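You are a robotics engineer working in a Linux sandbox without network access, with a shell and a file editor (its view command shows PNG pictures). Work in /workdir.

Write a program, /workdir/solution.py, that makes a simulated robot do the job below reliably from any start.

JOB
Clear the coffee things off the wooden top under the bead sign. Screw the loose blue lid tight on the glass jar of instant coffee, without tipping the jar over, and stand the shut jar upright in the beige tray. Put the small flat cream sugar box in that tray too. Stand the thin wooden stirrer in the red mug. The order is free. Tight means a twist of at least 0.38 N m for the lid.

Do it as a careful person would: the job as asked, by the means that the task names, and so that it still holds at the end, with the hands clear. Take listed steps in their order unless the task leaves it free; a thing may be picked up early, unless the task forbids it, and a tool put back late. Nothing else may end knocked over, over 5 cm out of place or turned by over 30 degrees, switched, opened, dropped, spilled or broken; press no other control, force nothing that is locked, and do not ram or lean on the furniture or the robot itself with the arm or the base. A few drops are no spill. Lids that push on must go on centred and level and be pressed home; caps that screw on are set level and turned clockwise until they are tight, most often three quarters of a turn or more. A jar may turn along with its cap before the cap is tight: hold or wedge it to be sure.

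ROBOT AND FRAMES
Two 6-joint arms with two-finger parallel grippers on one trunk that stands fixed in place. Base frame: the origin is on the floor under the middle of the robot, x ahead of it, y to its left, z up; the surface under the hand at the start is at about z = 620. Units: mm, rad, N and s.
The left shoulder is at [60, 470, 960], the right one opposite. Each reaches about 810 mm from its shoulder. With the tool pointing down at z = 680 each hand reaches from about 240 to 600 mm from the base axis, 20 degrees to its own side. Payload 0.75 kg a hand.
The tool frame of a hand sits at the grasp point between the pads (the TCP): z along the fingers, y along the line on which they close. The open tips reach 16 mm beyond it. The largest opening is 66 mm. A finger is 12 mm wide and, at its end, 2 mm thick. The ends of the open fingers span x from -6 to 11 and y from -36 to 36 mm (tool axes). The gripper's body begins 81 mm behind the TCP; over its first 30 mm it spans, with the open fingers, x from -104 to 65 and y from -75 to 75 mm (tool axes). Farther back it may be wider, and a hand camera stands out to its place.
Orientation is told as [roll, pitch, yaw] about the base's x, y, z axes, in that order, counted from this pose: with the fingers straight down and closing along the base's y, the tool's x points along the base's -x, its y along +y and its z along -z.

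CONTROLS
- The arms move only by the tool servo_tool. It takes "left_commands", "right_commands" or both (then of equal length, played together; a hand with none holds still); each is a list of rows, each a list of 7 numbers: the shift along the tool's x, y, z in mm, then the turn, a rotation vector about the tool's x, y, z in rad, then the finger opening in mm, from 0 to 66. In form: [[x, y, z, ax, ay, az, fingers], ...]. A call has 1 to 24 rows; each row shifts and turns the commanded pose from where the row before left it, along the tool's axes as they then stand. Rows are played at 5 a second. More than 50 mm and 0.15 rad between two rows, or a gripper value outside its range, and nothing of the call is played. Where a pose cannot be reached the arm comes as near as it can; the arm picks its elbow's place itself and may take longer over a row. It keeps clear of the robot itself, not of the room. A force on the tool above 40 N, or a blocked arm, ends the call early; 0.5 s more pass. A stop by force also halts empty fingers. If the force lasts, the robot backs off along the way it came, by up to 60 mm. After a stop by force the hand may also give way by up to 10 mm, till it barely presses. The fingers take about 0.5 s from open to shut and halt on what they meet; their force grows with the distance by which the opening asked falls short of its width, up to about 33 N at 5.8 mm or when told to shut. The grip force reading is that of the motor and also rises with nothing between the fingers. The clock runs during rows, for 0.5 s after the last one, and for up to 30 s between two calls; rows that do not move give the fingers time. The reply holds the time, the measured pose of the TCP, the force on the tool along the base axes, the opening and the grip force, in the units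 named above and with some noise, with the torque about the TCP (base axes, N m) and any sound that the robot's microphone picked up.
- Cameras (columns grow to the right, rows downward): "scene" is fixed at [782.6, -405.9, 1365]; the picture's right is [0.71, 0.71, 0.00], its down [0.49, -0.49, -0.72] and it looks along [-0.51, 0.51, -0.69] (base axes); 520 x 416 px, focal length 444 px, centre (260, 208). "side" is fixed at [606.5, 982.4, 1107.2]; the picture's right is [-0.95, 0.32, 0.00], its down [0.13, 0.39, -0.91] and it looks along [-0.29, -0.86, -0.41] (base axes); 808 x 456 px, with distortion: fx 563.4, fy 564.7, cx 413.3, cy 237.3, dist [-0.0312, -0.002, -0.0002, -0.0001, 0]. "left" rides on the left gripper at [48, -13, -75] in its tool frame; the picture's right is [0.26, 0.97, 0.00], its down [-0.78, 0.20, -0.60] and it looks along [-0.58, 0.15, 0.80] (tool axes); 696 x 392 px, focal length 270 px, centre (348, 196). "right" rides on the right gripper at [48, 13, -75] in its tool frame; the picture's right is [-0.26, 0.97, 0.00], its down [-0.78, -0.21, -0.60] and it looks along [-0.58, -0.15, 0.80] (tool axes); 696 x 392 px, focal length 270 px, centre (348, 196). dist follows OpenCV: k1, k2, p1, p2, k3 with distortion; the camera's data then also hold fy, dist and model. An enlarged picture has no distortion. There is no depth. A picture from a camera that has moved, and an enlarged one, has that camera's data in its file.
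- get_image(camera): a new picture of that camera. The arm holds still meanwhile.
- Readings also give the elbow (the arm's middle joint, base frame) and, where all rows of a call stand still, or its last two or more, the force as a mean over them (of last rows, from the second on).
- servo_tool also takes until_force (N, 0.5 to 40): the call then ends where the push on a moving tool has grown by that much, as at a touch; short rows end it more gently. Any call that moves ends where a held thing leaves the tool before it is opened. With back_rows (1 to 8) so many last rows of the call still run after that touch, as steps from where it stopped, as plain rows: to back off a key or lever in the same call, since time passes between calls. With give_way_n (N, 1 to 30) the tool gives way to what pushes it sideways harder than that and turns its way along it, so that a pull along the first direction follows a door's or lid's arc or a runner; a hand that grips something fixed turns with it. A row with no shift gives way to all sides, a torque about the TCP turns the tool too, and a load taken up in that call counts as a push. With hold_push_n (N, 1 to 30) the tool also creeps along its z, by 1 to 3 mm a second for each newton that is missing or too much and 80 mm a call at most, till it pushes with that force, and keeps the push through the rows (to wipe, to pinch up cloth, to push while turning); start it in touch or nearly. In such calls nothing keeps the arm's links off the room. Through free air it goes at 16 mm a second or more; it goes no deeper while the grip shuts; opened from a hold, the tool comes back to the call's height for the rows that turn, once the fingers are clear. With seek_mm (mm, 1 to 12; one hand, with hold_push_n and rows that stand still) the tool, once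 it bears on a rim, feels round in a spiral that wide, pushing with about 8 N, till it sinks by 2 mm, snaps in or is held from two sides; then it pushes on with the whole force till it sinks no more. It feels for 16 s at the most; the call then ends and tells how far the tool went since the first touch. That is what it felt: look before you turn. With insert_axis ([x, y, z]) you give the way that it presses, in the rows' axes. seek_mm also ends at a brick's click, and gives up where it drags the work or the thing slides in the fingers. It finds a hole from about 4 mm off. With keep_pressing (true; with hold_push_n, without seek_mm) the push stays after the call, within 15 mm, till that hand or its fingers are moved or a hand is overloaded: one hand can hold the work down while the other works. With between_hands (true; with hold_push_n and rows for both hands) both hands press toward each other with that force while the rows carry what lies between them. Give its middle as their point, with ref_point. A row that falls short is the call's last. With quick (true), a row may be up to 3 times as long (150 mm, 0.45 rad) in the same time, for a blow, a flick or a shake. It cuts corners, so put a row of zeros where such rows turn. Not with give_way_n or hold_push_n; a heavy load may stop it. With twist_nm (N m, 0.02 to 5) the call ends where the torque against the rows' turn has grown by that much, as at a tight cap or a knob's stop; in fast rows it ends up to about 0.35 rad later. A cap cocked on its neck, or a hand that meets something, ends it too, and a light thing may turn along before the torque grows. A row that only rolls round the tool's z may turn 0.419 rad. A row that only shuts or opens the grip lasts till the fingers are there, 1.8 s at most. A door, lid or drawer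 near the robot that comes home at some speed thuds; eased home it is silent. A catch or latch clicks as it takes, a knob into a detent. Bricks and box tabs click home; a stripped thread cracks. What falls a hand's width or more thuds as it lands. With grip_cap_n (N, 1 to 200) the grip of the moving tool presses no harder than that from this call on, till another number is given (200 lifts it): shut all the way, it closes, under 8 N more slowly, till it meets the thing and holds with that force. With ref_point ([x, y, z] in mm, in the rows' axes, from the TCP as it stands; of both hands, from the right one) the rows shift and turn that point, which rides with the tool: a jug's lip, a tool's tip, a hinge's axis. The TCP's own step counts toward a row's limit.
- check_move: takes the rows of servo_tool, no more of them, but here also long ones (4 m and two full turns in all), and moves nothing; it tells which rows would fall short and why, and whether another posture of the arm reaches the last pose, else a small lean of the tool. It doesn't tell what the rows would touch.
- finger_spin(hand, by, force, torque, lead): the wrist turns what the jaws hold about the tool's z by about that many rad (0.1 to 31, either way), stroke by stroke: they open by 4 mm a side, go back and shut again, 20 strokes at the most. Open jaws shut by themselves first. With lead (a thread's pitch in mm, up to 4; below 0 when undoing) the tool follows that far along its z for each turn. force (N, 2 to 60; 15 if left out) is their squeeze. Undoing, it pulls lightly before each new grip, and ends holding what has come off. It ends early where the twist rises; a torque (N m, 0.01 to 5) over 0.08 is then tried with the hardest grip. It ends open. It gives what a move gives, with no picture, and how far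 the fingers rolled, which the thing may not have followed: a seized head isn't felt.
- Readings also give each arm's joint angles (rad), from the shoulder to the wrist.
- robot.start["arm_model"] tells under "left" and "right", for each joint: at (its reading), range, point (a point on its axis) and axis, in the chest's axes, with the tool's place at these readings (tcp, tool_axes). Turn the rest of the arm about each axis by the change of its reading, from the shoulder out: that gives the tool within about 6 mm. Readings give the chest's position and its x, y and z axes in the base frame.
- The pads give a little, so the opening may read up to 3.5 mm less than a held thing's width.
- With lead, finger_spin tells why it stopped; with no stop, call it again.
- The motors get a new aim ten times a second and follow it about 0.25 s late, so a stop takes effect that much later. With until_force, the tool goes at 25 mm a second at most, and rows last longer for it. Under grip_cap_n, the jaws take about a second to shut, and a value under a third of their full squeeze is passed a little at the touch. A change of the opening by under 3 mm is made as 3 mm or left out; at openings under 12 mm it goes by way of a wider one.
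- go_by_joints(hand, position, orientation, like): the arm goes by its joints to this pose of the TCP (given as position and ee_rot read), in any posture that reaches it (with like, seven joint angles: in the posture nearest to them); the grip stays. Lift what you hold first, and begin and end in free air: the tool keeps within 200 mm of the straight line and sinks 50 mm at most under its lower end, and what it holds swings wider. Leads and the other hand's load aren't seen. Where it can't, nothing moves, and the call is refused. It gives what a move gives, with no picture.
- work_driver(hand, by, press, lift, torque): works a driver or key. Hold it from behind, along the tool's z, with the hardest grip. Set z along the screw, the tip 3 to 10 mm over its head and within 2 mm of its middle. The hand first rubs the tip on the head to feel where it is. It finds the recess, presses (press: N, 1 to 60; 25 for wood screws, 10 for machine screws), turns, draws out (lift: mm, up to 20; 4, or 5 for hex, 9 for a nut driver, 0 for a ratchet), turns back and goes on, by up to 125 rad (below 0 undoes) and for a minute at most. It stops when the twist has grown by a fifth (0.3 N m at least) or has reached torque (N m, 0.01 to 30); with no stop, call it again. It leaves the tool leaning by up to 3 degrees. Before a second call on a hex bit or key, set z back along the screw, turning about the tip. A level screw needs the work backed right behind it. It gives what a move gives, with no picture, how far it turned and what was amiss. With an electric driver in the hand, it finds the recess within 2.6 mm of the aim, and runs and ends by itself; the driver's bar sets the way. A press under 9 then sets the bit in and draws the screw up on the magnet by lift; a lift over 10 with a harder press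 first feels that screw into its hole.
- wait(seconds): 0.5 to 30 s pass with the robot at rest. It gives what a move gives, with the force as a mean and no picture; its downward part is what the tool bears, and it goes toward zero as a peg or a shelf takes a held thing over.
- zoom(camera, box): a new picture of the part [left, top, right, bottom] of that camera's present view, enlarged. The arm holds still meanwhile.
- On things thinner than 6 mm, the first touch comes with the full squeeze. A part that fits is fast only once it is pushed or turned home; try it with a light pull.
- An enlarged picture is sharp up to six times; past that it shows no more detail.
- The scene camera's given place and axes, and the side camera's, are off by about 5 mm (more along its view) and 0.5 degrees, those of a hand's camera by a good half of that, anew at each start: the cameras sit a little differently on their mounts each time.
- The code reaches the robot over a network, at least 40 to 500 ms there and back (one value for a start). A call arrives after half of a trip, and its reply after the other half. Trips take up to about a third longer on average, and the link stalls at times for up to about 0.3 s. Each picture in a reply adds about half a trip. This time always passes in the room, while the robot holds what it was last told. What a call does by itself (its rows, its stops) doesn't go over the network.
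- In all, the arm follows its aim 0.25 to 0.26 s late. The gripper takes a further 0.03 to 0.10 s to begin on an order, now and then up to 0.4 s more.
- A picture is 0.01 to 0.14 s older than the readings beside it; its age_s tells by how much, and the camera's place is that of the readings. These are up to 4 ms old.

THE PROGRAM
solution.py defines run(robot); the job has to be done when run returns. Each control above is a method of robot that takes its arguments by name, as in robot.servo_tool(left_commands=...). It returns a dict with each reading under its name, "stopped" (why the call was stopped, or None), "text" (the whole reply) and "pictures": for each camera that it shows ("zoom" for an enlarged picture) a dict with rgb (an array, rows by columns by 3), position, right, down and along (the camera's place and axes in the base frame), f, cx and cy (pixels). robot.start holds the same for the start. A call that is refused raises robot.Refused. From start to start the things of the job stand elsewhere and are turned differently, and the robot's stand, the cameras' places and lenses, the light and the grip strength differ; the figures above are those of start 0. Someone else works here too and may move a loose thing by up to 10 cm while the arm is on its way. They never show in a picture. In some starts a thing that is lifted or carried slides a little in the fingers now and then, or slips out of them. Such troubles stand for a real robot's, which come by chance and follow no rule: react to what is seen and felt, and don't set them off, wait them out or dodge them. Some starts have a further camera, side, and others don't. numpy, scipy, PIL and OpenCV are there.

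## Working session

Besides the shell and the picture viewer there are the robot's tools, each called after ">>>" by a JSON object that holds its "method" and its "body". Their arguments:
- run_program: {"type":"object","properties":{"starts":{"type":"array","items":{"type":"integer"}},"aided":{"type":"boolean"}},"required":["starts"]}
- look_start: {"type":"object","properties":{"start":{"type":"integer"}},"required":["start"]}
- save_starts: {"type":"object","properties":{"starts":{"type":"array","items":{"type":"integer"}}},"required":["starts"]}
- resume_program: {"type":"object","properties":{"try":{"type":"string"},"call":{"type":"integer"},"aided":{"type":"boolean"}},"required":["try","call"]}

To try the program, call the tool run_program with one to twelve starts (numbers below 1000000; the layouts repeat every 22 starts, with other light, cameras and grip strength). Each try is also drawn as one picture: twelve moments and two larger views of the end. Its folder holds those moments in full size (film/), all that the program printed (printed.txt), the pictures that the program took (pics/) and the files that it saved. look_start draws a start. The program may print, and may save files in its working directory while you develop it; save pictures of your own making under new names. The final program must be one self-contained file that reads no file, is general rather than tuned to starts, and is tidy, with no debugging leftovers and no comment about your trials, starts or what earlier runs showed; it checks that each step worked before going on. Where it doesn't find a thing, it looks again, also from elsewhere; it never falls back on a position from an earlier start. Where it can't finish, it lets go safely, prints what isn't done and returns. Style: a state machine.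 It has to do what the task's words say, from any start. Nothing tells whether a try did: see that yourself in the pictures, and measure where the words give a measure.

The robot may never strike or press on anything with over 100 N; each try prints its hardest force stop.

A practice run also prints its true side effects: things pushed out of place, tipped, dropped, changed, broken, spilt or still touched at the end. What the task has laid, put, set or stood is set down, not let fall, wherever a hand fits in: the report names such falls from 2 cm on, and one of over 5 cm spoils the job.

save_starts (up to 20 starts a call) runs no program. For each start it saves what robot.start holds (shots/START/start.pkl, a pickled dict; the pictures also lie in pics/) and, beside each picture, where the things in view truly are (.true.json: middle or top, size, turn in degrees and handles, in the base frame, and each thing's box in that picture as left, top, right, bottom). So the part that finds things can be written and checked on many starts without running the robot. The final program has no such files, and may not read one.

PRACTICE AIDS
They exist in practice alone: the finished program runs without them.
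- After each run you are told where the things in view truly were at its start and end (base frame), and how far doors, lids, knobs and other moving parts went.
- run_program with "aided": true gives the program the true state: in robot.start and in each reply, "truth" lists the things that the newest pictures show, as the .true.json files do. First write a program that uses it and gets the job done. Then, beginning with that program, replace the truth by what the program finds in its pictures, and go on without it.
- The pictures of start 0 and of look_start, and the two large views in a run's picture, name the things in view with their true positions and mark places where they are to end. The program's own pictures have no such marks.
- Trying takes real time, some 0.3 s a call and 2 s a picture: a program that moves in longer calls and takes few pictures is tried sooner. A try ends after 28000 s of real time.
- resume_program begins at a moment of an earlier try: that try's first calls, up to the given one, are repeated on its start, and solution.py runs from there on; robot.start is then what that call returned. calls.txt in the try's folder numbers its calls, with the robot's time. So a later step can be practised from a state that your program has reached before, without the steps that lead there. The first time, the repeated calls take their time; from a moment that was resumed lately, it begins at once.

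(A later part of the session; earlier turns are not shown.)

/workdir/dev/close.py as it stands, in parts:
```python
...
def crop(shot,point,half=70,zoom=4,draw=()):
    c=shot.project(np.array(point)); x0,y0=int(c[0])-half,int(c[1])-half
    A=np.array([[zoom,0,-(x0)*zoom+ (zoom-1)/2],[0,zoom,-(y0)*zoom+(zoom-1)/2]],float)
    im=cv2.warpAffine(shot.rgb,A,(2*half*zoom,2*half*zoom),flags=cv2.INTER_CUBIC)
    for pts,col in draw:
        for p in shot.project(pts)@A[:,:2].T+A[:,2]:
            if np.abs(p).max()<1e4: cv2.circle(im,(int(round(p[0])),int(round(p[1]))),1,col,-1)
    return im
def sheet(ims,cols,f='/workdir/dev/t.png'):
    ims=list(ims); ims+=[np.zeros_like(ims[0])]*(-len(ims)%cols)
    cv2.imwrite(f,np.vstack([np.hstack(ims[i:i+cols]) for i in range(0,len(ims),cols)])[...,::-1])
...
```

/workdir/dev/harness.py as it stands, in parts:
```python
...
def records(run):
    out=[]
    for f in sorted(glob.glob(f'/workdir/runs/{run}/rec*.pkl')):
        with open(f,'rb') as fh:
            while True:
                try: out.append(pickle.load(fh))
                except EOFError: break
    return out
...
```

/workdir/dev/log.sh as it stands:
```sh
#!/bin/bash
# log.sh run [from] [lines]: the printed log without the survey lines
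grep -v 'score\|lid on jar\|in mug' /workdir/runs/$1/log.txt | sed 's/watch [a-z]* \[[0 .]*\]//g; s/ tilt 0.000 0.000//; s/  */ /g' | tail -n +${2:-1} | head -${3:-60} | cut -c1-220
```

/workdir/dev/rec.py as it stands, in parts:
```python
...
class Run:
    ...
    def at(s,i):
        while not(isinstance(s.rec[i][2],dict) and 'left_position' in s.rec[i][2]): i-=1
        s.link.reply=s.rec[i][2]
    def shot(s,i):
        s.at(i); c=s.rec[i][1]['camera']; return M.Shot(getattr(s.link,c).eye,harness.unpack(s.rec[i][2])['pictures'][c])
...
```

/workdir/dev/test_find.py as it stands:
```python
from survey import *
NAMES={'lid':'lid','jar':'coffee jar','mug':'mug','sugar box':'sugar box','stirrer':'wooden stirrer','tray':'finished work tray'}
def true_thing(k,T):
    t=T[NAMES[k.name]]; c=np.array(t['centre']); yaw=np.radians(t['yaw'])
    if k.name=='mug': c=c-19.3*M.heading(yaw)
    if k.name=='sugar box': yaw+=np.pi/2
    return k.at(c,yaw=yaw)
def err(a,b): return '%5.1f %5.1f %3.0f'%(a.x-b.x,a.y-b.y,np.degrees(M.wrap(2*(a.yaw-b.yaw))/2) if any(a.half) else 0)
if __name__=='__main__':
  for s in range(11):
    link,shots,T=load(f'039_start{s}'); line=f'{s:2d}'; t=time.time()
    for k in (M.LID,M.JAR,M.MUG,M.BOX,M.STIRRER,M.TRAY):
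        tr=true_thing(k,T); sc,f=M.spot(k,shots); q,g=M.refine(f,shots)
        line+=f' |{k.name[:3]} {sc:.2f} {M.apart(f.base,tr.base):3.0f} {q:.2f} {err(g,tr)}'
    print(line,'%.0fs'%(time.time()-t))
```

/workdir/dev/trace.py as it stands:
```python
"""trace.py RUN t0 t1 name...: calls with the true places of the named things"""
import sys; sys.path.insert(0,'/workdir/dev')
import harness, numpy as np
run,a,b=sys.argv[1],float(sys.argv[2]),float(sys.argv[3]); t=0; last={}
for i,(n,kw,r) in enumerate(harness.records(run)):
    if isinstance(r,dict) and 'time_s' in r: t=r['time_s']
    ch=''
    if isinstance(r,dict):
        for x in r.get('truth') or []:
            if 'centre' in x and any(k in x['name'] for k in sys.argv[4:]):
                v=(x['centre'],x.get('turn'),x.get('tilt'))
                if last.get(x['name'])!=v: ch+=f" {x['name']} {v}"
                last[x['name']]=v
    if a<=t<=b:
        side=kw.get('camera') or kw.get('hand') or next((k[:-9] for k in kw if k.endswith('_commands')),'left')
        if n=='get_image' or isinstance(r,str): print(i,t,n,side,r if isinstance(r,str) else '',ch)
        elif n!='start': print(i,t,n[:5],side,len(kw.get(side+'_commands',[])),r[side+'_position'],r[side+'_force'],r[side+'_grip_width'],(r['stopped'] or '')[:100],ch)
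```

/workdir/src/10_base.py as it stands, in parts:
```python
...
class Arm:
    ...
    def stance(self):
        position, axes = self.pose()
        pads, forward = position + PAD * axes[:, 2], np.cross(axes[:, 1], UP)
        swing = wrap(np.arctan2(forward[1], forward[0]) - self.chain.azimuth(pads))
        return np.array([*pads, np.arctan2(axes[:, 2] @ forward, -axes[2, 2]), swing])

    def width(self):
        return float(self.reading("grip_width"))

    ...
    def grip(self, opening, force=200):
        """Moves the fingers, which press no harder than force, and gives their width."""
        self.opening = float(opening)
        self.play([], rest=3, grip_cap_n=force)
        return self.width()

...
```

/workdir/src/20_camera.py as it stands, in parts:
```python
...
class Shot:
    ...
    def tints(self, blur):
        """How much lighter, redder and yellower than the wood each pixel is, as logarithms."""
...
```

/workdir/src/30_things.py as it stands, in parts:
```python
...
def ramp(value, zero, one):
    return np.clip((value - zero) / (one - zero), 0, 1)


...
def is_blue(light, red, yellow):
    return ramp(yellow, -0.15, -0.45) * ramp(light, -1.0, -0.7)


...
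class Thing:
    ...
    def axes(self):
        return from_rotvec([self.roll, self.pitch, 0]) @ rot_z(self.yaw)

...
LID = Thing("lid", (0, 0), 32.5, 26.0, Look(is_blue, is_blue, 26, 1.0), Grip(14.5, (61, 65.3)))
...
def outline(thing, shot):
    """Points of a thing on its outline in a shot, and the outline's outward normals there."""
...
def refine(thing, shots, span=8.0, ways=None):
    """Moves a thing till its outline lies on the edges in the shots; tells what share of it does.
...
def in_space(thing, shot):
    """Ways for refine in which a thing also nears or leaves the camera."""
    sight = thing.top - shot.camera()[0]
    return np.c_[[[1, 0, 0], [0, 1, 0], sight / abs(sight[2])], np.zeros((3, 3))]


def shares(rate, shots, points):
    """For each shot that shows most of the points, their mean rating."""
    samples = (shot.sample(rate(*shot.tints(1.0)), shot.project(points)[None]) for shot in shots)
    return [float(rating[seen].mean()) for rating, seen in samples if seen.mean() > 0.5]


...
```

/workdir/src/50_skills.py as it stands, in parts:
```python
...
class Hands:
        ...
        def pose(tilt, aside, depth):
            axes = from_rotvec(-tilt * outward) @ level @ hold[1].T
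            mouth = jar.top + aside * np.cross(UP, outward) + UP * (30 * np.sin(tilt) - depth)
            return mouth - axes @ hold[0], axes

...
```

```bash
cd /workdir; for s in 2 3 4; do echo "== $s"; bash dev/log.sh 043_start$s 1 70; done
```

```text
== 2
STEP 58.1 box_to_tray 24.0 Transfer [520.21 97.5 629.5 0.35 -0.55] left sugar box 85 [501.33 318.98 633.5 0.35 -0.38]
 watch tray [0.01] look sugar box q 0.95 d [ 0. -0.7 0. ]
 at grasp [ 0.21 -0.04 0.09 -0. 0.01] [-14.6 10.4 10.1]
 width 40.5 5.9
 watch tray [0.01] set down [ 0.88 0.32 0.43 -0. 0.01] [-9.8 4.7 9.2]
STEP 117.6 lid_to_jar 24.0 Transfer [363. 70. 772. 0. 0.] left jar 18 [380. 110. 772. 0. 0.]
 watch jar [0.09 0. ] watch tray [0.01] look jar q 0.62 d [-0.7 3.6 0. ]
 at grasp [ 0.21 -0.21 -0.38 0. -0. ] [-11. 15.6 2.6]
 width 57.4 22.1
 watch tray [0.01] set down [-0.59 1.49 -0.09 -0.01 -0. ] [-1.8 2.1 9.7]
STEP 171.9 lid_to_jar 24.0 Transfer [364.79 -89.87 634.5 0. 0. ] right lid 18 [305. 5. 634.5 0. -1.14]
 look lid q 1.00 d [-0.7 -0.5 0. ]
 at grasp [-0.09 0.61 -0.34 0.01 -0. ] [-12.6 -13.3 8. ]
 width 64.6 23.2
 set down [-0.73 0.77 0. -0. -0. ] [ -9.9 -17. 10.1]
STEP 229.5 lid_to_jar 24.0 Capping [304.61 6.01 634.5 0. 1.14]
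 look jar q 0.66 d [-0.7 5.2 0. ]
 look jar q 0.57 d [-0.4 4.8 0. ]
 watch jar [0.04 0. ] watch tray [0.01] look lid q 1.00 d [-0.3 -0.1 0. ]
 at grasp [ 0.84 0.91 0.31 -0. -0. ] [-9.9 17.4 8.7]
 width 64.8 22.8
 watch jar [0.06 0. ] watch tray [0.01] look lid q 0.77 d [ 1. -2.6 2.3] tilt 0.108 0.026
 hold [ 0.1 -0.4 25.3]
 hooked depth 17.2 [ 0.8 -1.1 1.8] [ 2.9 -3.1 9.1]
 pressed [-0.7 1.2 -2.2] [ 11. -13.9 17.7]
 run down [-5.7 2.4 -7.5] [ 6. -9.7 16.2] [0.19 0.11 0.27] [0.005 0.014 0.006 0.007 0.008 0.027]
STEP 343.8 lid_to_jar 24.0 Tightening [369.93 116.19 776. 0. 1.19]
 watch jar [0.03] look jar q 1.00 d [-0.8 -1.1 0. ]
 at grasp [-1.8 -0.36 -1.06 -0. -0. ] [-11. 12.6 3. ]
 width 63.4 22.7
 look jar q 0.42 d [-0.8 -2.2 -1.6]
 astride [ 1.6 -2. 0.4 -0. 0. ] [-14.9 -26.6 15.9]
 down [ 3.6 -0. 0.8 0. -0. ] [-14.2 -27.4 20.6]
 wedged [4. 1.4 6.4] [ -8.7 -17.7 25. ] None
 twist 0.148 [-0.24 0.16 0. ] [-2.6 -2.4 0.5] stopped in row 10 (left hand): the torque grew by the amount asked; the commanded pose is now the measured one
STEP 417.2 jar_to_tray 24.0 Transfer [371.11 117.41 776. 0. 0. ] left jar 58 [415.46 390.85 780. 0. 0. ]
 watch jar [0.04 0. ] look jar q 1.00 d [-0.5 0.5 0. ]
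 at grasp [-0.28 0.67 -0.3 -0. -0. ] [-11.6 13.2 2.8]
 width 64.6 22.7
 watch tray [0.02 0. ] set down [-1.28 1.36 0.16 -0. -0. ] [-0.2 1.5 12.7]
STEP 471.6 stirrer_to_mug 24.0 Transfer [ 417.58 -265.47 626.5 -0.35 1.1 ] right stirrer 300 [ 590.79 -126.5 746.15 1.1 -0.38]
 watch tray [0.01] look stirrer q 1.00 d [ 0.2 -0.2 0. ]
 at grasp [ 1.06 -0.13 1. 0. -0. ] [-13.1 -9. 13.4]
 width 9.2 14.4
Setback: go_by_joints was refused: it found no way there; nothing moved.
 set down [ 1.7 0.86 1.34 0. -0. ] [-8.7 -7.3 9.4]
STEP 533.0 stirrer_to_mug 24.0 Transfer [ 419.64 -266.28 626.5 -0.35 1.11] right stirrer 300 [ 590.8 -126.92 746.15 1.1 -0.38]
 watch tray [0.01] look stirrer q 1.00 d [0.2 1.6 0. ]
 at grasp [ 0.45 0.48 1.03 -0. -0. ] [-12.3 -8.9 12. ]
 width 9.2 14.3
Setback: go_by_joints was refused: it found no way there; nothing moved.
 set down [ 1.06 0.93 0.85 -0. -0. ] [-11.4 -9.3 10.5]
STEP 592.8 stirrer_to_mug 24.0 Transfer [ 420.89 -266.3 626.5 -0.35 1.12] right stirrer 300 [ 591.01 -126.29 746.15 1.1 -0.38]
 watch tray [0.01] look stirrer q 1.00 d [0. 0.4 0. ]
 at grasp [ 0.54 0.35 1.13 0. -0.01] [-14.7 -9.1 15.1]
 width 9.2 14.5
Setback: go_by_joints was refused: it found no way there; nothing moved.
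== 3
STEP 64.7 box_to_tray 24.0 Transfer [410.01 104.82 629.5 0.2 -0.87] left sugar box 85 [545.6 266.41 633.5 0.2 0. ]
 look sugar box q 0.97 d [-0.2 0.7 0. ]
 at grasp [ 0.81 0.42 0.67 -0. -0. ] [-11.4 11.5 9. ]
 width 0.0 0.1
Setback: the fingers missed the sugar box.
STEP 129.8 box_to_tray 24.0 Transfer [429.19 25.34 629.5 0.5 -0.85] left sugar box 85 [545.45 266.33 633.5 0.5 -0.38]
 look sugar box q 0.93 d [0.2 1.1 0. ]
 at grasp [ 0.64 -0.74 0.55 0. -0. ] [-15.4 15.4 12.4]
 width 60.6 4.6
Setback: the left arm was stopped: stopped in row 8 (left hand): the held thing left the tool; the commanded pose is now the measured one.
Setback: the sugar box slipped out of the fingers.
== 4
STEP 58.2 lid_to_jar 24.0 Transfer [345. 34. 772. 0. 0.] left jar 18 [410. 95. 772. 0. 0.]
 watch jar [0.09 0. ] watch tray [0.01] look jar q 0.67 d [-0.5 0.3 0. ]
 at grasp [-0.53 0.95 -0.88 0. 0. ] [-11.4 18.9 1.9]
 width 58.3 27.8
 watch tray [0.02] set down [-1.42 2.09 0.77 -0.01 -0. ] [-1.6 4.2 11.7]
STEP 111.0 lid_to_jar 24.0 Transfer [ 311.83 -140.17 634.5 0. 0. ] right lid 18 [305. 5. 634.5 0. 0.38]
 look lid q 1.00 d [0. 0. 0.]
 at grasp [-0.33 -1.1 -0.89 -0. 0. ] [-7.1 -7.5 6.5]
 width 64.3 27.8
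 set down [0.32 1.49 0.11 0.01 0. ] [ -7.5 -17.3 10.9]
STEP 164.2 lid_to_jar 24.0 Capping [305.48 7. 634.5 0. 0.76]
 look jar q 0.68 d [-2.8 1.3 0. ]
 look jar q 0.50 d [-3.1 -0.1 0. ]
 watch jar [0.01 0. ] watch tray [0. 0.02] look lid q 0.99 d [-0.8 -0.1 0. ]
 at grasp [-0.49 1.35 -0.93 0. 0. ] [-11.7 19.7 9.2]
 width 63.1 27.8
 watch jar [0.08 0. ] watch tray [0. 0.02] look lid q 0.86 d [-0.7 -0.3 0. ] tilt -0.065 -0.017
 hold [ 0.4 0.7 23.2]
 hooked depth 17.6 [-0.4 0.1 1.4] [-1.8 1.9 6.3]
 pressed [ 0.2 -0.6 -1.6] [ 6.4 -10.8 18. ]
 run down [ 5.5 7.8 -1.3] [-8.3 14.6 17.6] [-0.64 -0.47 0.23] [-0.01 0.002 0.014 -0.015 -0.009 0.017]
STEP 305.7 lid_to_jar 24.0 Tightening [414. 115.67 776. 0. 1.06]
 watch jar [0.02] look jar q 1.00 d [-1.3 -0.9 0. ]
 at grasp [-1.87 -0.33 -0.32 -0. -0.01] [-14.3 13.5 2.5]
 width 63.8 27.8
 look jar q 0.42 d [4.7 3.7 0.8]
 astride [ 0.5 -0.9 0.6 0. 0. ] [-12.8 -22. 14.7]
 down [ 1.8 0.6 0.6 0. -0. ] [-12.2 -22.7 17.5]
 wedged [2.1 1.5 6.3] [-3.6 -5.8 22. ] None
 twist 0.266 [-0.14 0.3 0.01] [-1.5 -1.8 1.5] stopped in row 16 (left hand): the torque grew by the amount asked; the commanded pose is now the measured one
STEP 409.7 jar_to_tray 24.0 Transfer [415.81 115.33 776. 0. 0. ] left jar 58 [462.33 361.37 780. 0. 0. ]
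 watch jar [0.04 0.03] look jar q 1.00 d [-1.2 0.7 0. ]
 at grasp [ 0.37 0.01 -1.41 0. -0. ] [-14.4 15.1 3.1]
 width 64.5 27.9
 watch tray [0.02 0. ] set down [-2.84 0.91 -0.76 -0.01 0. ] [-0.5 1.1 10.1]
STEP 467.6 box_relay 24.0 Transfer [489.36 -56.66 629.5 0.5 0.55] right sugar box 18 [350. 80. 629.5 0.5 0. ]
 watch jar [0.02] watch tray [0.02] look sugar box q 0.96 d [0.4 0.2 0. ]
 at grasp [-0.11 1.01 1.11 0. 0.01] [-14.3 -13.6 12.7]
 width 0.0 5.9
Setback: the fingers missed the sugar box.
STEP 522.6 box_to_tray 12.0 Transfer [445.02 3.01 629.5 0.5 -0.41] left sugar box 58 [377.12 288.7 633.5 0.5 1.9 ]
 look sugar box q 0.97 d [0. 0.2 0. ]
 at grasp [-0.71 -1.36 0.24 0. -0. ] [-14.3 14.4 12.8]
 width 39.1 6.3
 set down [ 1.13 -0.66 1.96 -0.01 0. ] [-7.5 8.5 9.1]
STEP 586.4 stirrer_to_mug 24.0 Transfer [ 411.5 -370.37 626.5 -0.35 0.53] right stirrer 300 [ 604.65 -174.18 746.15 1.1 0. ]
 watch jar [0.02] watch tray [0.02] look stirrer q 1.00 d [0.4 0.7 0. ]
 at grasp [ 0.25 -0.21 1.63 -0. -0. ] [-10.1 -3. 8.5]
 width 9.2 15.6
 watch jar [0.01] watch tray [0.01] set down [-0.16 1.14 1.14 -0. 0. ] [-8.6 -2.8 7.7]
The job is done.
```

View /workdir/runs/043_start4/film.png

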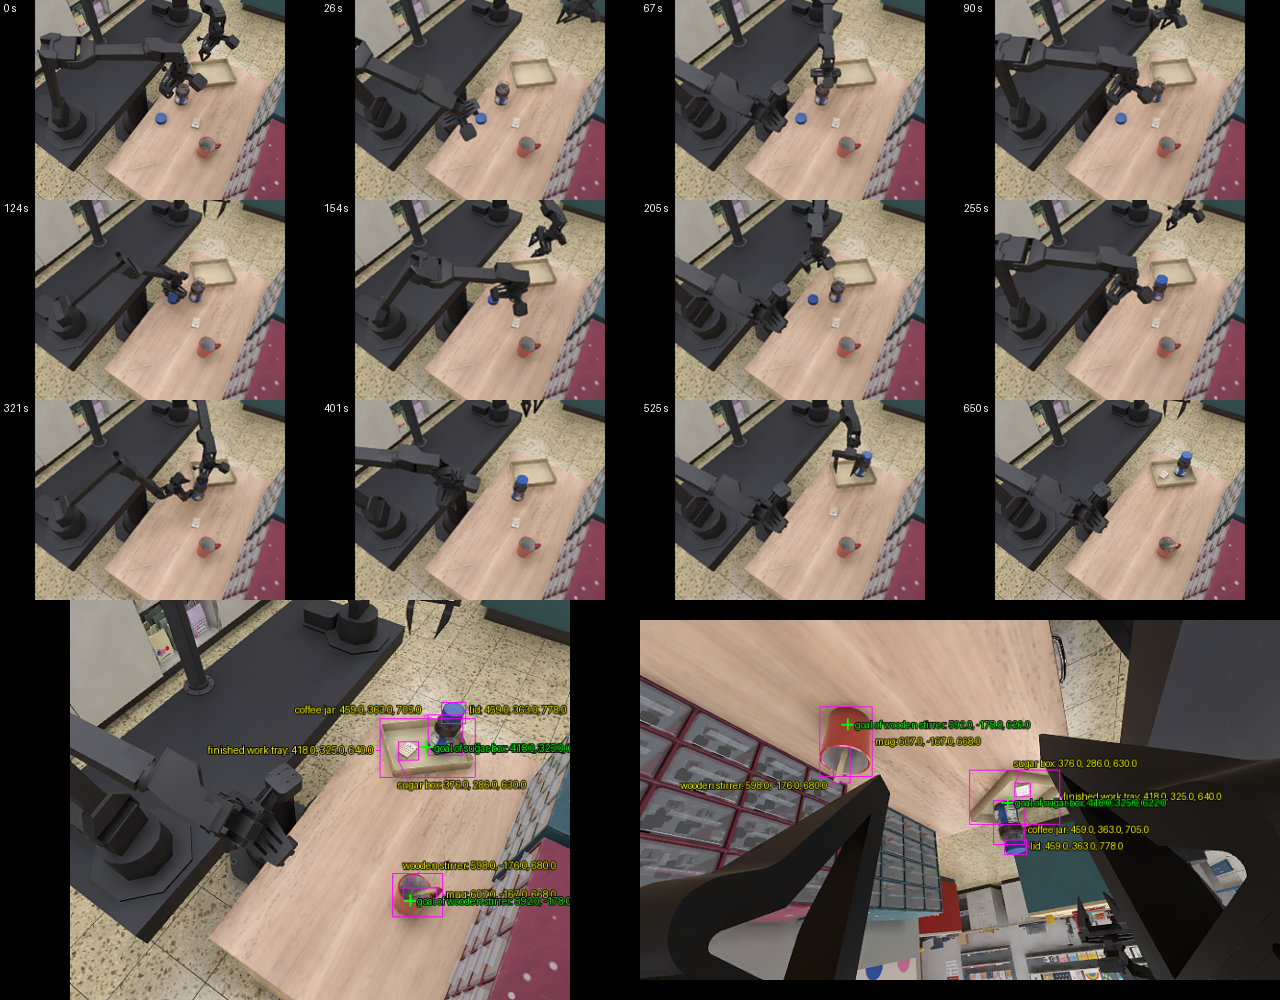

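```bash
cd /workdir/dev; ls -la --time-style=full-iso ../runs/043_start{2,3,4}/{main.py,log.txt} | awk '{print $7,$9}'; python3 trace.py 043_start3 64 82 box;  python3 trace.py 043_start3 129 150 box; echo; python3 trace.py 043_start4 467 486 box
```

```text
05:56:38.601937800 ../runs/043_start2/log.txt
05:26:34.214521947 ../runs/043_start2/main.py
05:31:37.994770929 ../runs/043_start3/log.txt
05:26:34.074200908 ../runs/043_start3/main.py
06:00:07.012016175 ../runs/043_start4/log.txt
05:26:31.798756291 ../runs/043_start4/main.py
36 64.7 go_by right 0 [337.2, -333.0, 969.1] [1.1, 0.5, 8.1] 66.0  
37 66.8 go_by left 0 [411.1, 154.3, 885.6] [-12.5, 10.9, -0.2] 66.0  
38 66.8 get_image left  
39 66.8 get_image right  
40 69.8 servo left 6 [415.9, 147.4, 723.9] [-11.9, 10.4, 6.0] 66.0  
41 69.8 get_image left  
42 72.0 servo left 4 [413.4, 110.0, 667.8] [-12.2, 11.6, 6.7] 66.0   sugar box ([424.0, 51.0, 626.0], None, 0)
43 73.4 servo left 2 [414.0, 109.3, 666.1] [-8.1, 6.6, 6.7] 66.0   sugar box ([431.0, 17.0, 626.0], None, 0)
44 74.6 servo left 2 [413.2, 112.1, 664.2] [12.0, -9.6, -7.8] 66.0  
45 75.8 servo left 2 [413.0, 111.8, 664.4] [7.9, -7.6, -8.4] 66.0  
46 77.1 servo left 2 [413.2, 111.9, 664.4] [12.3, -11.7, -8.5] 66.0  
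47 78.3 servo left 2 [413.5, 112.1, 664.6] [-3.8, 2.3, -5.9] 66.0  
48 80.1 servo left 5 [414.5, 111.5, 641.9] [-11.4, 11.5, 9.0] 66.0  
75 129.8 go_by right 0 [338.0, -332.6, 960.6] [13.4, 4.4, 1.3] 66.0  
76 132.0 go_by left 0 [439.9, 101.4, 886.1] [-14.1, 11.0, 1.7] 66.0  
77 132.0 get_image left  
78 132.0 get_image right  
79 135.1 servo left 6 [446.7, 93.6, 717.7] [-12.7, 9.3, 7.0] 66.0  
80 135.1 get_image left  
81 137.3 servo left 4 [436.2, 34.9, 669.1] [-15.9, 13.0, 8.1] 66.0  
82 138.6 servo left 2 [437.0, 33.0, 668.8] [-11.1, 7.5, 7.3] 66.0  
83 140.6 servo left 6 [438.2, 32.5, 644.2] [-15.4, 15.4, 12.4] 66.0  
84 142.4 servo left 3 [438.2, 31.5, 644.3] [-9.3, 9.9, 10.9] 60.6   sugar box ([432.0, 16.0, 626.0], None, 0)
85 144.1 servo left 4 [437.0, 32.2, 725.0] [15.1, -13.7, -10.2] 60.6   sugar box ([431.0, 16.0, 707.0], None, 1)
86 147.4 servo left 14 [494.2, 161.5, 723.3] [5.0, -3.0, -1.7] 34.1 stopped in row 8 (left hand): the held thing left the tool; the commanded pose is now the measured o  sugar box ([458.0, 57.0, 626.0], None, 180)
87 148.7 servo left 1 [498.0, 160.0, 735.4] [14.1, -5.2, -9.6] 14.0  

328 467.6 go_by right 0 [326.4, -335.0, 959.0] [12.9, 3.6, 0.6] 66.0  
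329 469.5 go_by right 0 [466.0, -127.1, 880.8] [-11.4, -9.4, 1.8] 66.0  
330 469.5 get_image left  
331 469.5 get_image right  
332 471.9 servo right 6 [467.6, -120.5, 711.5] [-9.1, -6.7, 7.7] 66.0  
333 471.9 get_image right  
334 473.6 servo right 4 [485.7, -62.0, 663.1] [-13.3, -9.6, 7.9] 66.0   sugar box ([452.0, -8.0, 626.0], None, 0)
335 474.7 servo right 2 [486.4, -60.4, 662.2] [-14.5, -10.9, 8.5] 66.0   sugar box ([444.0, 3.0, 626.0], None, 0)
336 476.3 servo right 5 [485.4, -59.4, 638.4] [-14.3, -13.6, 12.7] 66.0  
337 482.4 servo right 3 [484.1, -56.1, 638.3] [-6.9, -5.0, 8.8] 0.0  
338 484.5 servo right 3 [484.8, -56.7, 638.6] [-1.6, 0.1, -0.3] 12.0  
339 485.9 servo right 4 [476.5, -78.9, 671.3] [13.9, 11.5, -12.2] 12.0  
```

```bash
cd /workdir; for d in runs/039_start* runs/04[012]*; do echo $d $(ls -la --time-style=full-iso -tr $d | awk 'NR>1 && $9!="." && $9!=".."{print substr($7,1,8),$9}' | grep -v 'cal.pkl\|W.pkl' | sed -n '1p;$p' | tr '\n' ' ') $(tail -1 $d/calls.txt | cut -c1-40); done; ls -la --time-style=full-iso runs/043_start4/pics | awk '{print substr($7,1,8),$9}' | grep png | awk 'NR%8==0' | tr '\n' ' '; df -h /workdir | tail -1; free -m
```

```text
runs/039_start0 00:00:00 film.png 02:48:03 film 34 41.5 s get_image
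runs/039_start1 00:00:00 film.png 02:48:09 film 34 44.3 s get_image
runs/039_start10 00:00:00 film.png 02:48:44 film 34 45.8 s get_image
runs/039_start2 00:00:00 film.png 02:47:20 film 34 41.6 s get_image
runs/039_start3 00:00:00 film.png 02:47:30 film 34 47.9 s get_image
runs/039_start4 00:00:00 film.png 02:47:56 film 34 40.7 s get_image
runs/039_start5 00:00:00 film.png 02:47:12 film 34 37.1 s get_image
runs/039_start6 00:00:00 film.png 02:47:59 film 34 37.0 s get_image
runs/039_start7 00:00:00 film.png 02:48:34 film 34 36.7 s get_image
runs/039_start8 00:00:00 film.png 02:47:20 film 34 42.0 s get_image
runs/039_start9 00:00:00 film.png 02:48:43 film 34 47.6 s get_image
runs/040_start0 00:00:00 film.png 03:22:52 film 56 92.3 s go_by_joints
runs/040_start1 00:00:00 film.png 03:22:55 film 56 96.7 s go_by_joints
runs/040_start2 00:00:00 film.png 03:22:59 film 56 90.6 s go_by_joints
runs/040_start3 00:00:00 film.png 03:23:07 film 56 106.0 s go_by_joints
runs/040_start4 00:00:00 film.png 03:22:24 film 56 90.4 s go_by_joints
runs/040_start5 00:00:00 film.png 03:22:53 film 56 83.3 s go_by_joints
runs/041_start2 00:00:00 film.png 05:02:28 film 663 1011.6 s go_by_joints
runs/042_start2 00:00:00 film.png 05:21:06 film 208 296.6 s get_image
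00:00:00 011_right.png 00:00:00 030_right.png 00:00:00 056_left.png 00:00:00 085_left.png 00:00:00 117_right.png 00:00:00 138_left.png 00:00:00 155_left.png 00:00:00 173_left.png 00:00:00 197_left.png 00:00:00 227_right.png 00:00:00 247_right.png 00:00:00 290_right.png 00:00:00 309_right.png 00:00:00 327_right.png 00:00:00 361_left.png 00:00:00 391_right.png 00:00:00 408_right.png 00:00:00 442_left.png 00:00:00 465_right.png 00:00:00 493_right.png /dev/vda        252G  2.7G   79G   4% /
               total        used        free      shared  buff/cache   available
Mem:            3984         321        3582          13         303        3662
Swap:              0           0           0
```

```bash
cd /workdir; for d in runs/039_start{0,5} runs/040_start0 runs/04[123]*; do echo $d $(find $d -maxdepth 1 -type f -newermt '2020-01-01' -printf '%TT %f\n' | grep -v 'cal.pkl\|W.pkl'| sort | cut -c1-8,20- | tr '\n' ' '); done; ls runs/043_start4/pics | wc -l; du -sh runs/043_start4; ls /tmp | head -20
```

```text
runs/039_start0 02:46:30 solution.py 02:46:31 printed.txt 02:47:55 rec00.pkl
runs/039_start5 02:45:41 solution.py 02:45:42 printed.txt 02:47:02 rec00.pkl
runs/040_start0 03:19:10 solution.py 03:22:36 printed.txt 03:22:42 rec00.pkl
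runs/041_start2 03:57:35 solution.py 04:10:22 rec00.pkl 04:35:12 rec01.pkl 05:00:28 rec02.pkl 05:01:19 printed.txt 05:01:19 rec03.pkl
runs/042_start2 05:05:35 solution.py 05:05:35 main.py 05:16:51 rec00.pkl 05:20:00 rec01.pkl 05:20:00 log.txt 05:20:00 printed.txt
runs/043_start2 05:26:33 solution.py 05:26:34 main.py 05:39:02 rec00.pkl 05:55:39 rec01.pkl 05:56:38 log.txt 05:56:38 printed.txt 05:56:38 rec02.pkl
runs/043_start3 05:26:33 solution.py 05:26:34 main.py 05:31:37 rec00.pkl 05:31:37 log.txt 05:31:37 printed.txt
runs/043_start4 05:26:31 solution.py 05:26:31 main.py 05:39:21 rec00.pkl 05:57:44 rec01.pkl 06:00:07 log.txt 06:00:07 rec02.pkl 06:00:07 printed.txt
320
130M	runs/043_start4
bash_jobs.1000
bash_tool_75cef340-be47-4b11-9abb-d40bd32ac493
k.py
lay.py
p
```

```bash
cd /workdir/dev
sed -i "s/x.get('turn'),x.get('tilt')/x.get('yaw'),x.get('tilt')/" trace.py; python3 trace.py 043_start2 285 390 jar lid | grep -v 'get_image [a-z]* *$' | cut -c1-210 | grep 'coffee\|lid\|right' | tail -42;
```

```text
210 285.8 servo left 14 [374.9, 116.6, 839.0] [11.2, -14.1, -4.9] 64.8   lid ([373.0, 115.0, 829.0], -39.0, 0)
211 285.8 get_image left   lid ([373.0, 115.0, 829.0], -38.0, 0)
214 288.0 servo left 3 [382.3, 128.4, 815.3] [2.3, -1.8, 4.9] 64.8   lid ([380.0, 124.0, 806.0], -37.0, 18)
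215 289.1 servo left 2 [381.2, 128.2, 814.1] [-12.9, 8.8, 2.9] 64.8   lid ([379.0, 124.0, 805.0], -37.0, 18)
216 293.2 servo left 17 [371.6, 117.2, 798.9] [1.8, 0.8, 5.4] 64.8   coffee jar ([372.0, 113.0, 702.0], 118.0, 1) lid ([371.0, 114.0, 789.0], -38.0, 7)
217 295.1 servo left 6 [373.8, 117.9, 788.5] [2.9, -3.1, 9.1] 64.8   coffee jar ([373.0, 114.0, 702.0], 118.0, 0) lid ([373.0, 115.0, 779.0], -38.0, 7)
218 296.5 servo left 3 [373.1, 119.1, 786.3] [11.0, -13.9, 17.7] 64.8   coffee jar ([373.0, 115.0, 702.0], 117.0, 1) lid ([372.0, 116.0, 777.0], -39.0, 1)
219 302.0 servo left 24 [375.6, 116.5, 785.2] [-8.2, 10.1, 21.1] 64.8   coffee jar ([371.0, 115.0, 702.0], 107.0, 2) lid ([373.0, 114.0, 775.0], 158.0, 2)
220 306.7 servo left 20 [366.7, 118.3, 778.3] [6.0, -9.7, 16.2] 64.6   coffee jar ([366.0, 115.0, 701.0], 72.0, 0) lid ([366.0, 115.0, 774.0], 23.0, 0)
221 307.7 servo left 2 [367.5, 118.1, 778.6] [-3.4, 3.5, 3.8] 64.6   coffee jar ([366.0, 115.0, 702.0], 71.0, 0) lid ([367.0, 115.0, 774.0], 22.0, 0)
222 309.4 servo left 3 [367.6, 118.1, 778.5] [4.2, -6.3, 0.0] 66.1   coffee jar ([366.0, 116.0, 701.0], 71.0, 0) lid ([366.0, 116.0, 774.0], 22.0, 0)
228 319.6 go_by right 0 [332.7, -223.2, 979.0] [-12.9, -9.8, -5.8] 66.1  
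229 320.7 servo right 2 [333.8, -219.8, 984.1] [-13.1, -11.3, -6.2] 66.1  
233 325.0 servo right 6 [295.7, -132.9, 1004.0] [-11.7, -13.1, -6.3] 66.1  
237 329.7 servo right 7 [445.7, -162.6, 962.0] [-20.9, -13.7, -5.9] 66.1  
241 334.4 servo right 7 [396.0, -131.3, 916.0] [4.2, 1.8, 6.3] 66.1  
245 343.8 go_by right 0 [325.6, -330.2, 965.3] [13.8, 4.0, 1.8] 66.1  
246 346.9 go_by right 0 [318.6, -28.4, 860.6] [-3.8, -9.9, 8.3] 66.1  
255 358.0 servo left 3 [365.6, 116.8, 783.0] [-4.6, 4.4, 4.9] 63.4   coffee jar ([366.0, 115.0, 702.0], 71.0, 0) lid ([366.0, 115.0, 774.0], 22.0, 0)
256 360.9 servo right 11 [357.3, 51.3, 753.1] [-7.0, -10.9, 10.5] 66.1   lid ([367.0, 115.0, 774.0], 22.0, 0)
258 362.5 servo right 3 [368.7, 65.7, 752.7] [-8.7, -11.9, 10.4] 66.1   lid ([367.0, 114.0, 774.0], 22.0, 1)
259 364.2 servo right 5 [380.4, 83.6, 752.8] [-14.9, -26.6, 15.9] 66.1   coffee jar ([368.0, 117.0, 702.0], 70.0, 2) lid ([370.0, 117.0, 774.0], 21.0, 1)
260 365.7 servo right 4 [382.4, 85.5, 753.1] [-14.2, -27.4, 20.6] 66.1   coffee jar ([370.0, 118.0, 703.0], 70.0, 2) lid ([373.0, 120.0, 775.0], 21.0, 2)
261 366.9 servo left 3 [372.5, 121.9, 783.4] [1.7, -0.7, 21.9] 63.4   coffee jar ([370.0, 119.0, 703.0], 70.0, 3) lid ([373.0, 120.0, 775.0], 21.0, 3)
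262 368.4 servo right 4 [382.8, 86.9, 752.8] [-8.7, -17.7, 25.0] 66.1   lid ([372.0, 121.0, 775.0], 20.0, 3)
263 373.3 servo left 24 [371.6, 123.3, 782.8] [5.5, -5.1, 3.9] 63.4 stopped in row 10 (left hand): the torque grew by the amount asked; the commanded pose is now the me  coffee jar ([370.0, 119.0, 703.0], 69.0,
264 375.9 servo right 9 [363.2, 53.5, 763.6] [8.0, 12.5, -14.4] 66.1   coffee jar ([370.0, 119.0, 703.0], 69.0, 2)
265 378.1 servo right 8 [320.9, -21.2, 875.3] [6.9, 9.5, -10.7] 66.1   coffee jar ([369.0, 119.0, 703.0], 69.0, 2)
266 381.2 go_by right 0 [327.0, -330.8, 964.6] [13.5, 5.3, -0.9] 66.1   coffee jar ([369.0, 120.0, 703.0], 69.0, 2) lid ([372.0, 121.0, 775.0], 13.0, 2)
267 382.5 servo left 3 [370.8, 123.2, 782.6] [0.2, -0.5, 0.6] 66.1   coffee jar ([367.0, 118.0, 702.0], 70.0, 1) lid ([367.0, 119.0, 774.0], 14.0, 1)
268 383.9 servo left 4 [372.7, 120.2, 834.9] [-1.3, 1.0, -9.2] 66.1   coffee jar ([367.0, 117.0, 701.0], 70.0, 0) lid ([367.0, 117.0, 774.0], 14.0, 0)
```

```bash
cd /workdir/dev; python3 trace.py 043_start4 250 385 jar lid | cut -c1-210 | grep 'coffee\|lid' | tail -22; python3 - <<'E'
import harness, numpy as np
np.set_printoptions(suppress=True,precision=2)
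rec=harness.records('043_start2')
for i,(n,kw,r) in enumerate(rec):
    if isinstance(r,str):
        for k in (i-2,i-1): print(k,rec[k][0],{a:np.round(b,2) for a,b in rec[k][1].items() if a in('position','like')},rec[k][2]['right_joint angles'],rec[k][2]['right_position'])
        print(i,n,{a:np.round(b,2) for a,b in kw.items() if a!='hand'},r); break
E
```

```text
229 316.6 servo left 5 [409.2, 113.5, 786.9] [-14.3, 13.5, 2.5] 66.0   coffee jar ([413.0, 116.0, 702.0], 27.0, 0) lid ([414.0, 116.0, 774.0], 108.0, 0)
230 318.0 servo left 3 [410.5, 113.4, 786.8] [3.9, -3.9, 7.9] 63.8   coffee jar ([414.0, 116.0, 702.0], 26.0, 1) lid ([415.0, 115.0, 774.0], 108.0, 0)
232 320.9 get_image right   lid ([415.0, 115.0, 774.0], 108.0, 1)
237 327.5 servo right 5 [403.5, 105.3, 759.6] [-12.8, -22.0, 14.7] 66.0   coffee jar ([416.0, 117.0, 702.0], 26.0, 1) lid ([418.0, 117.0, 774.0], 107.0, 1)
238 329.0 servo right 4 [404.7, 106.9, 759.5] [-12.2, -22.7, 17.5] 66.0   coffee jar ([417.0, 118.0, 702.0], 26.0, 2) lid ([420.0, 119.0, 775.0], 107.0, 2)
240 331.7 servo right 4 [405.1, 107.8, 759.4] [-3.6, -5.8, 22.0] 66.1   lid ([419.0, 119.0, 775.0], 107.0, 2)
241 339.5 servo left 24 [415.1, 118.2, 786.9] [6.5, -5.9, 3.4] 63.8 stopped in row 16 (left hand): the torque grew by the amount asked; the commanded pose is now the me  coffee jar ([418.0, 119.0, 702.0], 26.0,
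242 342.2 servo right 10 [378.2, 69.5, 768.7] [7.5, 11.0, -14.1] 66.0   coffee jar ([416.0, 116.0, 702.0], 25.0, 2) lid ([418.0, 117.0, 774.0], 94.0, 2)
245 348.7 servo left 3 [413.0, 116.1, 786.8] [1.7, -2.6, 0.5] 66.0   coffee jar ([414.0, 116.0, 702.0], 27.0, 1) lid ([414.0, 117.0, 774.0], 95.0, 1)
246 350.1 servo left 4 [415.2, 113.5, 839.2] [-1.5, 2.7, -9.5] 66.0   coffee jar ([414.0, 115.0, 701.0], 27.0, 0) lid ([414.0, 115.0, 774.0], 95.0, 0)
337 servo_tool {} [0.642, 0.995, 0.0, 1.555, -0.33, 0.864, -0.576] [413.6, -267.0, 636.9]
338 servo_tool {} [0.637, 0.38, 0.0, 1.51, -0.22, 1.496, -0.819] [411.1, -264.0, 932.9]
339 go_by_joints {'position': array([ 585.56, -136.17,  925.13]), 'orientation': array([ 0.27, -1.04, -0.11]), 'like': array([ 0.7 ,  0.56,  0.  ,  1.57,  1.57, -0.44, -1.16])} it found no way there; nothing moved
```

```bash
cd /workdir/dev; rm -f t.png; cat > t_hold.py <<'E'
from rec import *
import io,contextlib
ims=[]
for run in ['043_start2','043_start4']:
    R=Run(run); 
    idx=[i for i,(n,kw,r) in enumerate(R.rec) if n=='get_image' and kw['camera']=='left' and R.rec[i-1][0]=='get_image' and R.rec[i-1][1]['camera']=='right' and R.rec[i-2][0]=='get_image']
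    for i in idx:
        s=R.shot(i); arm=R.link.left; position,axes=arm.pose()
        mouth=position+(M.PAD+M.LID.grip.height)*axes[:,2]
        bp=np.array([[*axes[:, 0], 0, 0, 0], [*axes[:, 2], 0, 0, 0], [0, 0, 0, *axes[:, 1] / 30]])
        q,l=M.refine(M.LID.at(mouth,foot=mouth[2]),[s],12,bp); q2,l2=M.refine(l,[s],3,M.in_space(l,s)); print(i,q,q2,l2.roll,l2.pitch,axes.T@(l2.base-position))
        ims.append(crop(s,l.base+[0,0,15],half=140,zoom=2,draw=[(M.outline(l2,s)[0],(0,255,0))]))
        b=(M.is_blue(*s.tints(0.7))*255).astype(np.uint8); s.rgb=np.dstack([b,b,s.eye.clear*120]); ims.append(crop(s,l.base+[0,0,15],half=140,zoom=2))
sheet(ims,2)
E
python3 t_hold.py | tail -5
```

```text
213 0.7368421052631579 0.7741935483870968 0.10796676821994686 0.026245066197186792 [ 0.09 -0.39 25.28]
043_start4 pairs 10669 share 0.83 t 6.9
    left [-8.  13.  -7.  22.7  3.4 26.9] [ 0.1  0.6 -0.4] [-10.   1.] [ 1.3  2.1 -3.6] [-2.8  2.2 -0.7]
    right [-3.8  6.5 -3.  18.6 -4.  21.3] [-0.1 -0.6 -0.1] [-6. -2.] [3.4 0.3 0.6] [-0.6 -1.9  0.4]
172 0.8586956521739131 0.8602150537634409 -0.06451254014421623 -0.016808622549355716 [ 0.38  0.73 23.17]
```

View /workdir/dev/t.png

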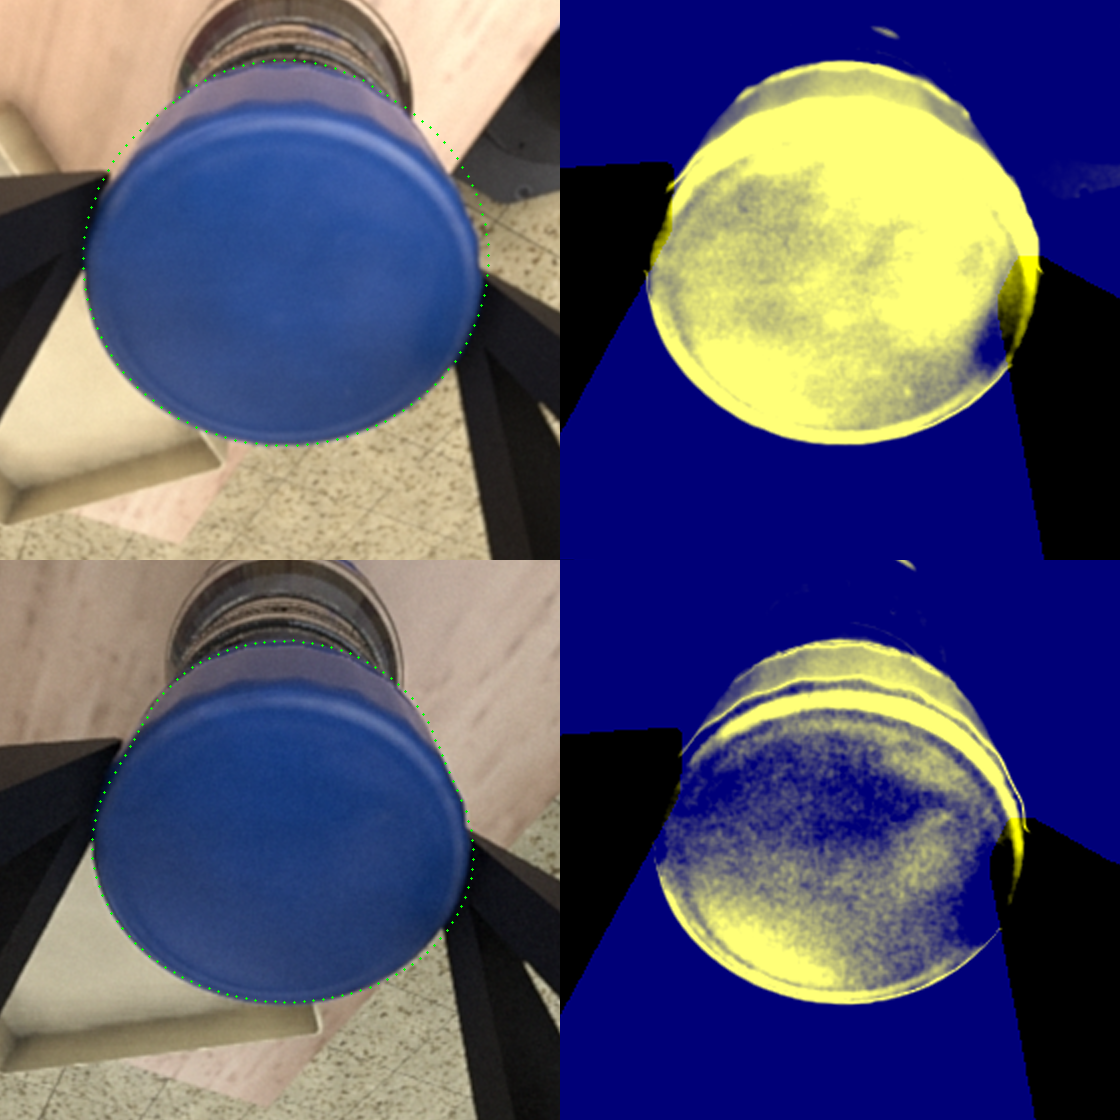

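```bash
cd /workdir; python3 - <<'E'
p='src/30_things.py'; s=open(p).read()
s=s.replace("return ramp(yellow, -0.15, -0.45) * ramp(light, -1.0, -0.7)","return ramp(yellow, -0.15, -0.4) * ramp(light - (red + 2 * yellow) / 3, -0.9, -0.55)")
open(p,'w').write(s)
E
cd dev; cat > t_hold.py <<'E'
from rec import *
ims=[]
for run in ['043_start2','043_start4']+[f'040_start{s}' for s in range(6)]:
    R=Run(run); 
    for i,(n,kw,r) in enumerate(R.rec):
        if not(n=='get_image' and kw['camera']=='left'): continue
        R.at(i); arm=R.link.left
        if not 61<arm.width()<65.4 or arm.pose()[0][2]<820 or arm.stance()[3]>.1: continue
        s=R.shot(i);  position,axes=arm.pose()
        mouth=position+(M.PAD+M.LID.grip.height)*axes[:,2]
        if M.shares(M.is_coffee,[s],np.array([mouth-[0,0,26]]))[:1]>[.5]: continue
        bp=np.array([[*axes[:, 0], 0, 0, 0], [*axes[:, 2], 0, 0, 0], [0, 0, 0, *axes[:, 1] / 30]])
        l0=M.LID.at(mouth,foot=mouth[2])
        q,l=M.refine(l0,[s],12,bp); q2,l2=M.refine(l,[s],3,M.in_space(l,s))
        q3,l3=M.refine(l0,[s],10,M.in_space(l0,s))
        print('>',run,i,'tilt fit %.2f %.2f'%(q2,np.hypot(l2.roll,l2.pitch)),(axes.T@(l2.base-position)).round(1),'plain %.2f'%q3,(axes.T@(l3.base-position)).round(1))
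        if len(ims)<4:
            ims.append(crop(s,l.base+[0,0,15],half=130,zoom=2,draw=[(M.outline(l3,s)[0],(0,255,0))]))
            b=(M.is_blue(*s.tints(0.7))*255).astype(np.uint8); s.rgb=np.dstack([b,b,s.eye.clear*120]); ims.append(crop(s,l.base+[0,0,15],half=130,zoom=2))
sheet([cv2.resize(i,None,fx=.6,fy=.6,interpolation=cv2.INTER_AREA) for i in ims],4)
E
rm -f t.png; python3 t_hold.py | grep '>'
```

```text
> 043_start2 211 tilt fit 0.82 0.07 [ 0.3 -0.4 25.2] plain 0.00 [-0.   0.  24.5]
> 043_start2 213 tilt fit 0.79 0.08 [ 0.2 -0.5 25.3] plain 0.00 [-0.   0.  24.5]
> 043_start2 301 tilt fit 0.97 0.01 [-1. -0. 25.] plain 0.95 [-1.1 -0.1 25.2]
> 043_start4 170 tilt fit 0.66 0.31 [-4.5 -0.8 26.8] plain 1.00 [-0.4  0.3 24.1]
> 043_start4 172 tilt fit 0.84 0.09 [-0.5  0.2 24.3] plain 1.00 [-0.2  0.2 24.1]
> 043_start4 301 tilt fit 1.00 0.02 [ 0.4 -0.  24.1] plain 0.96 [ 0.2 -0.3 24.3]
```

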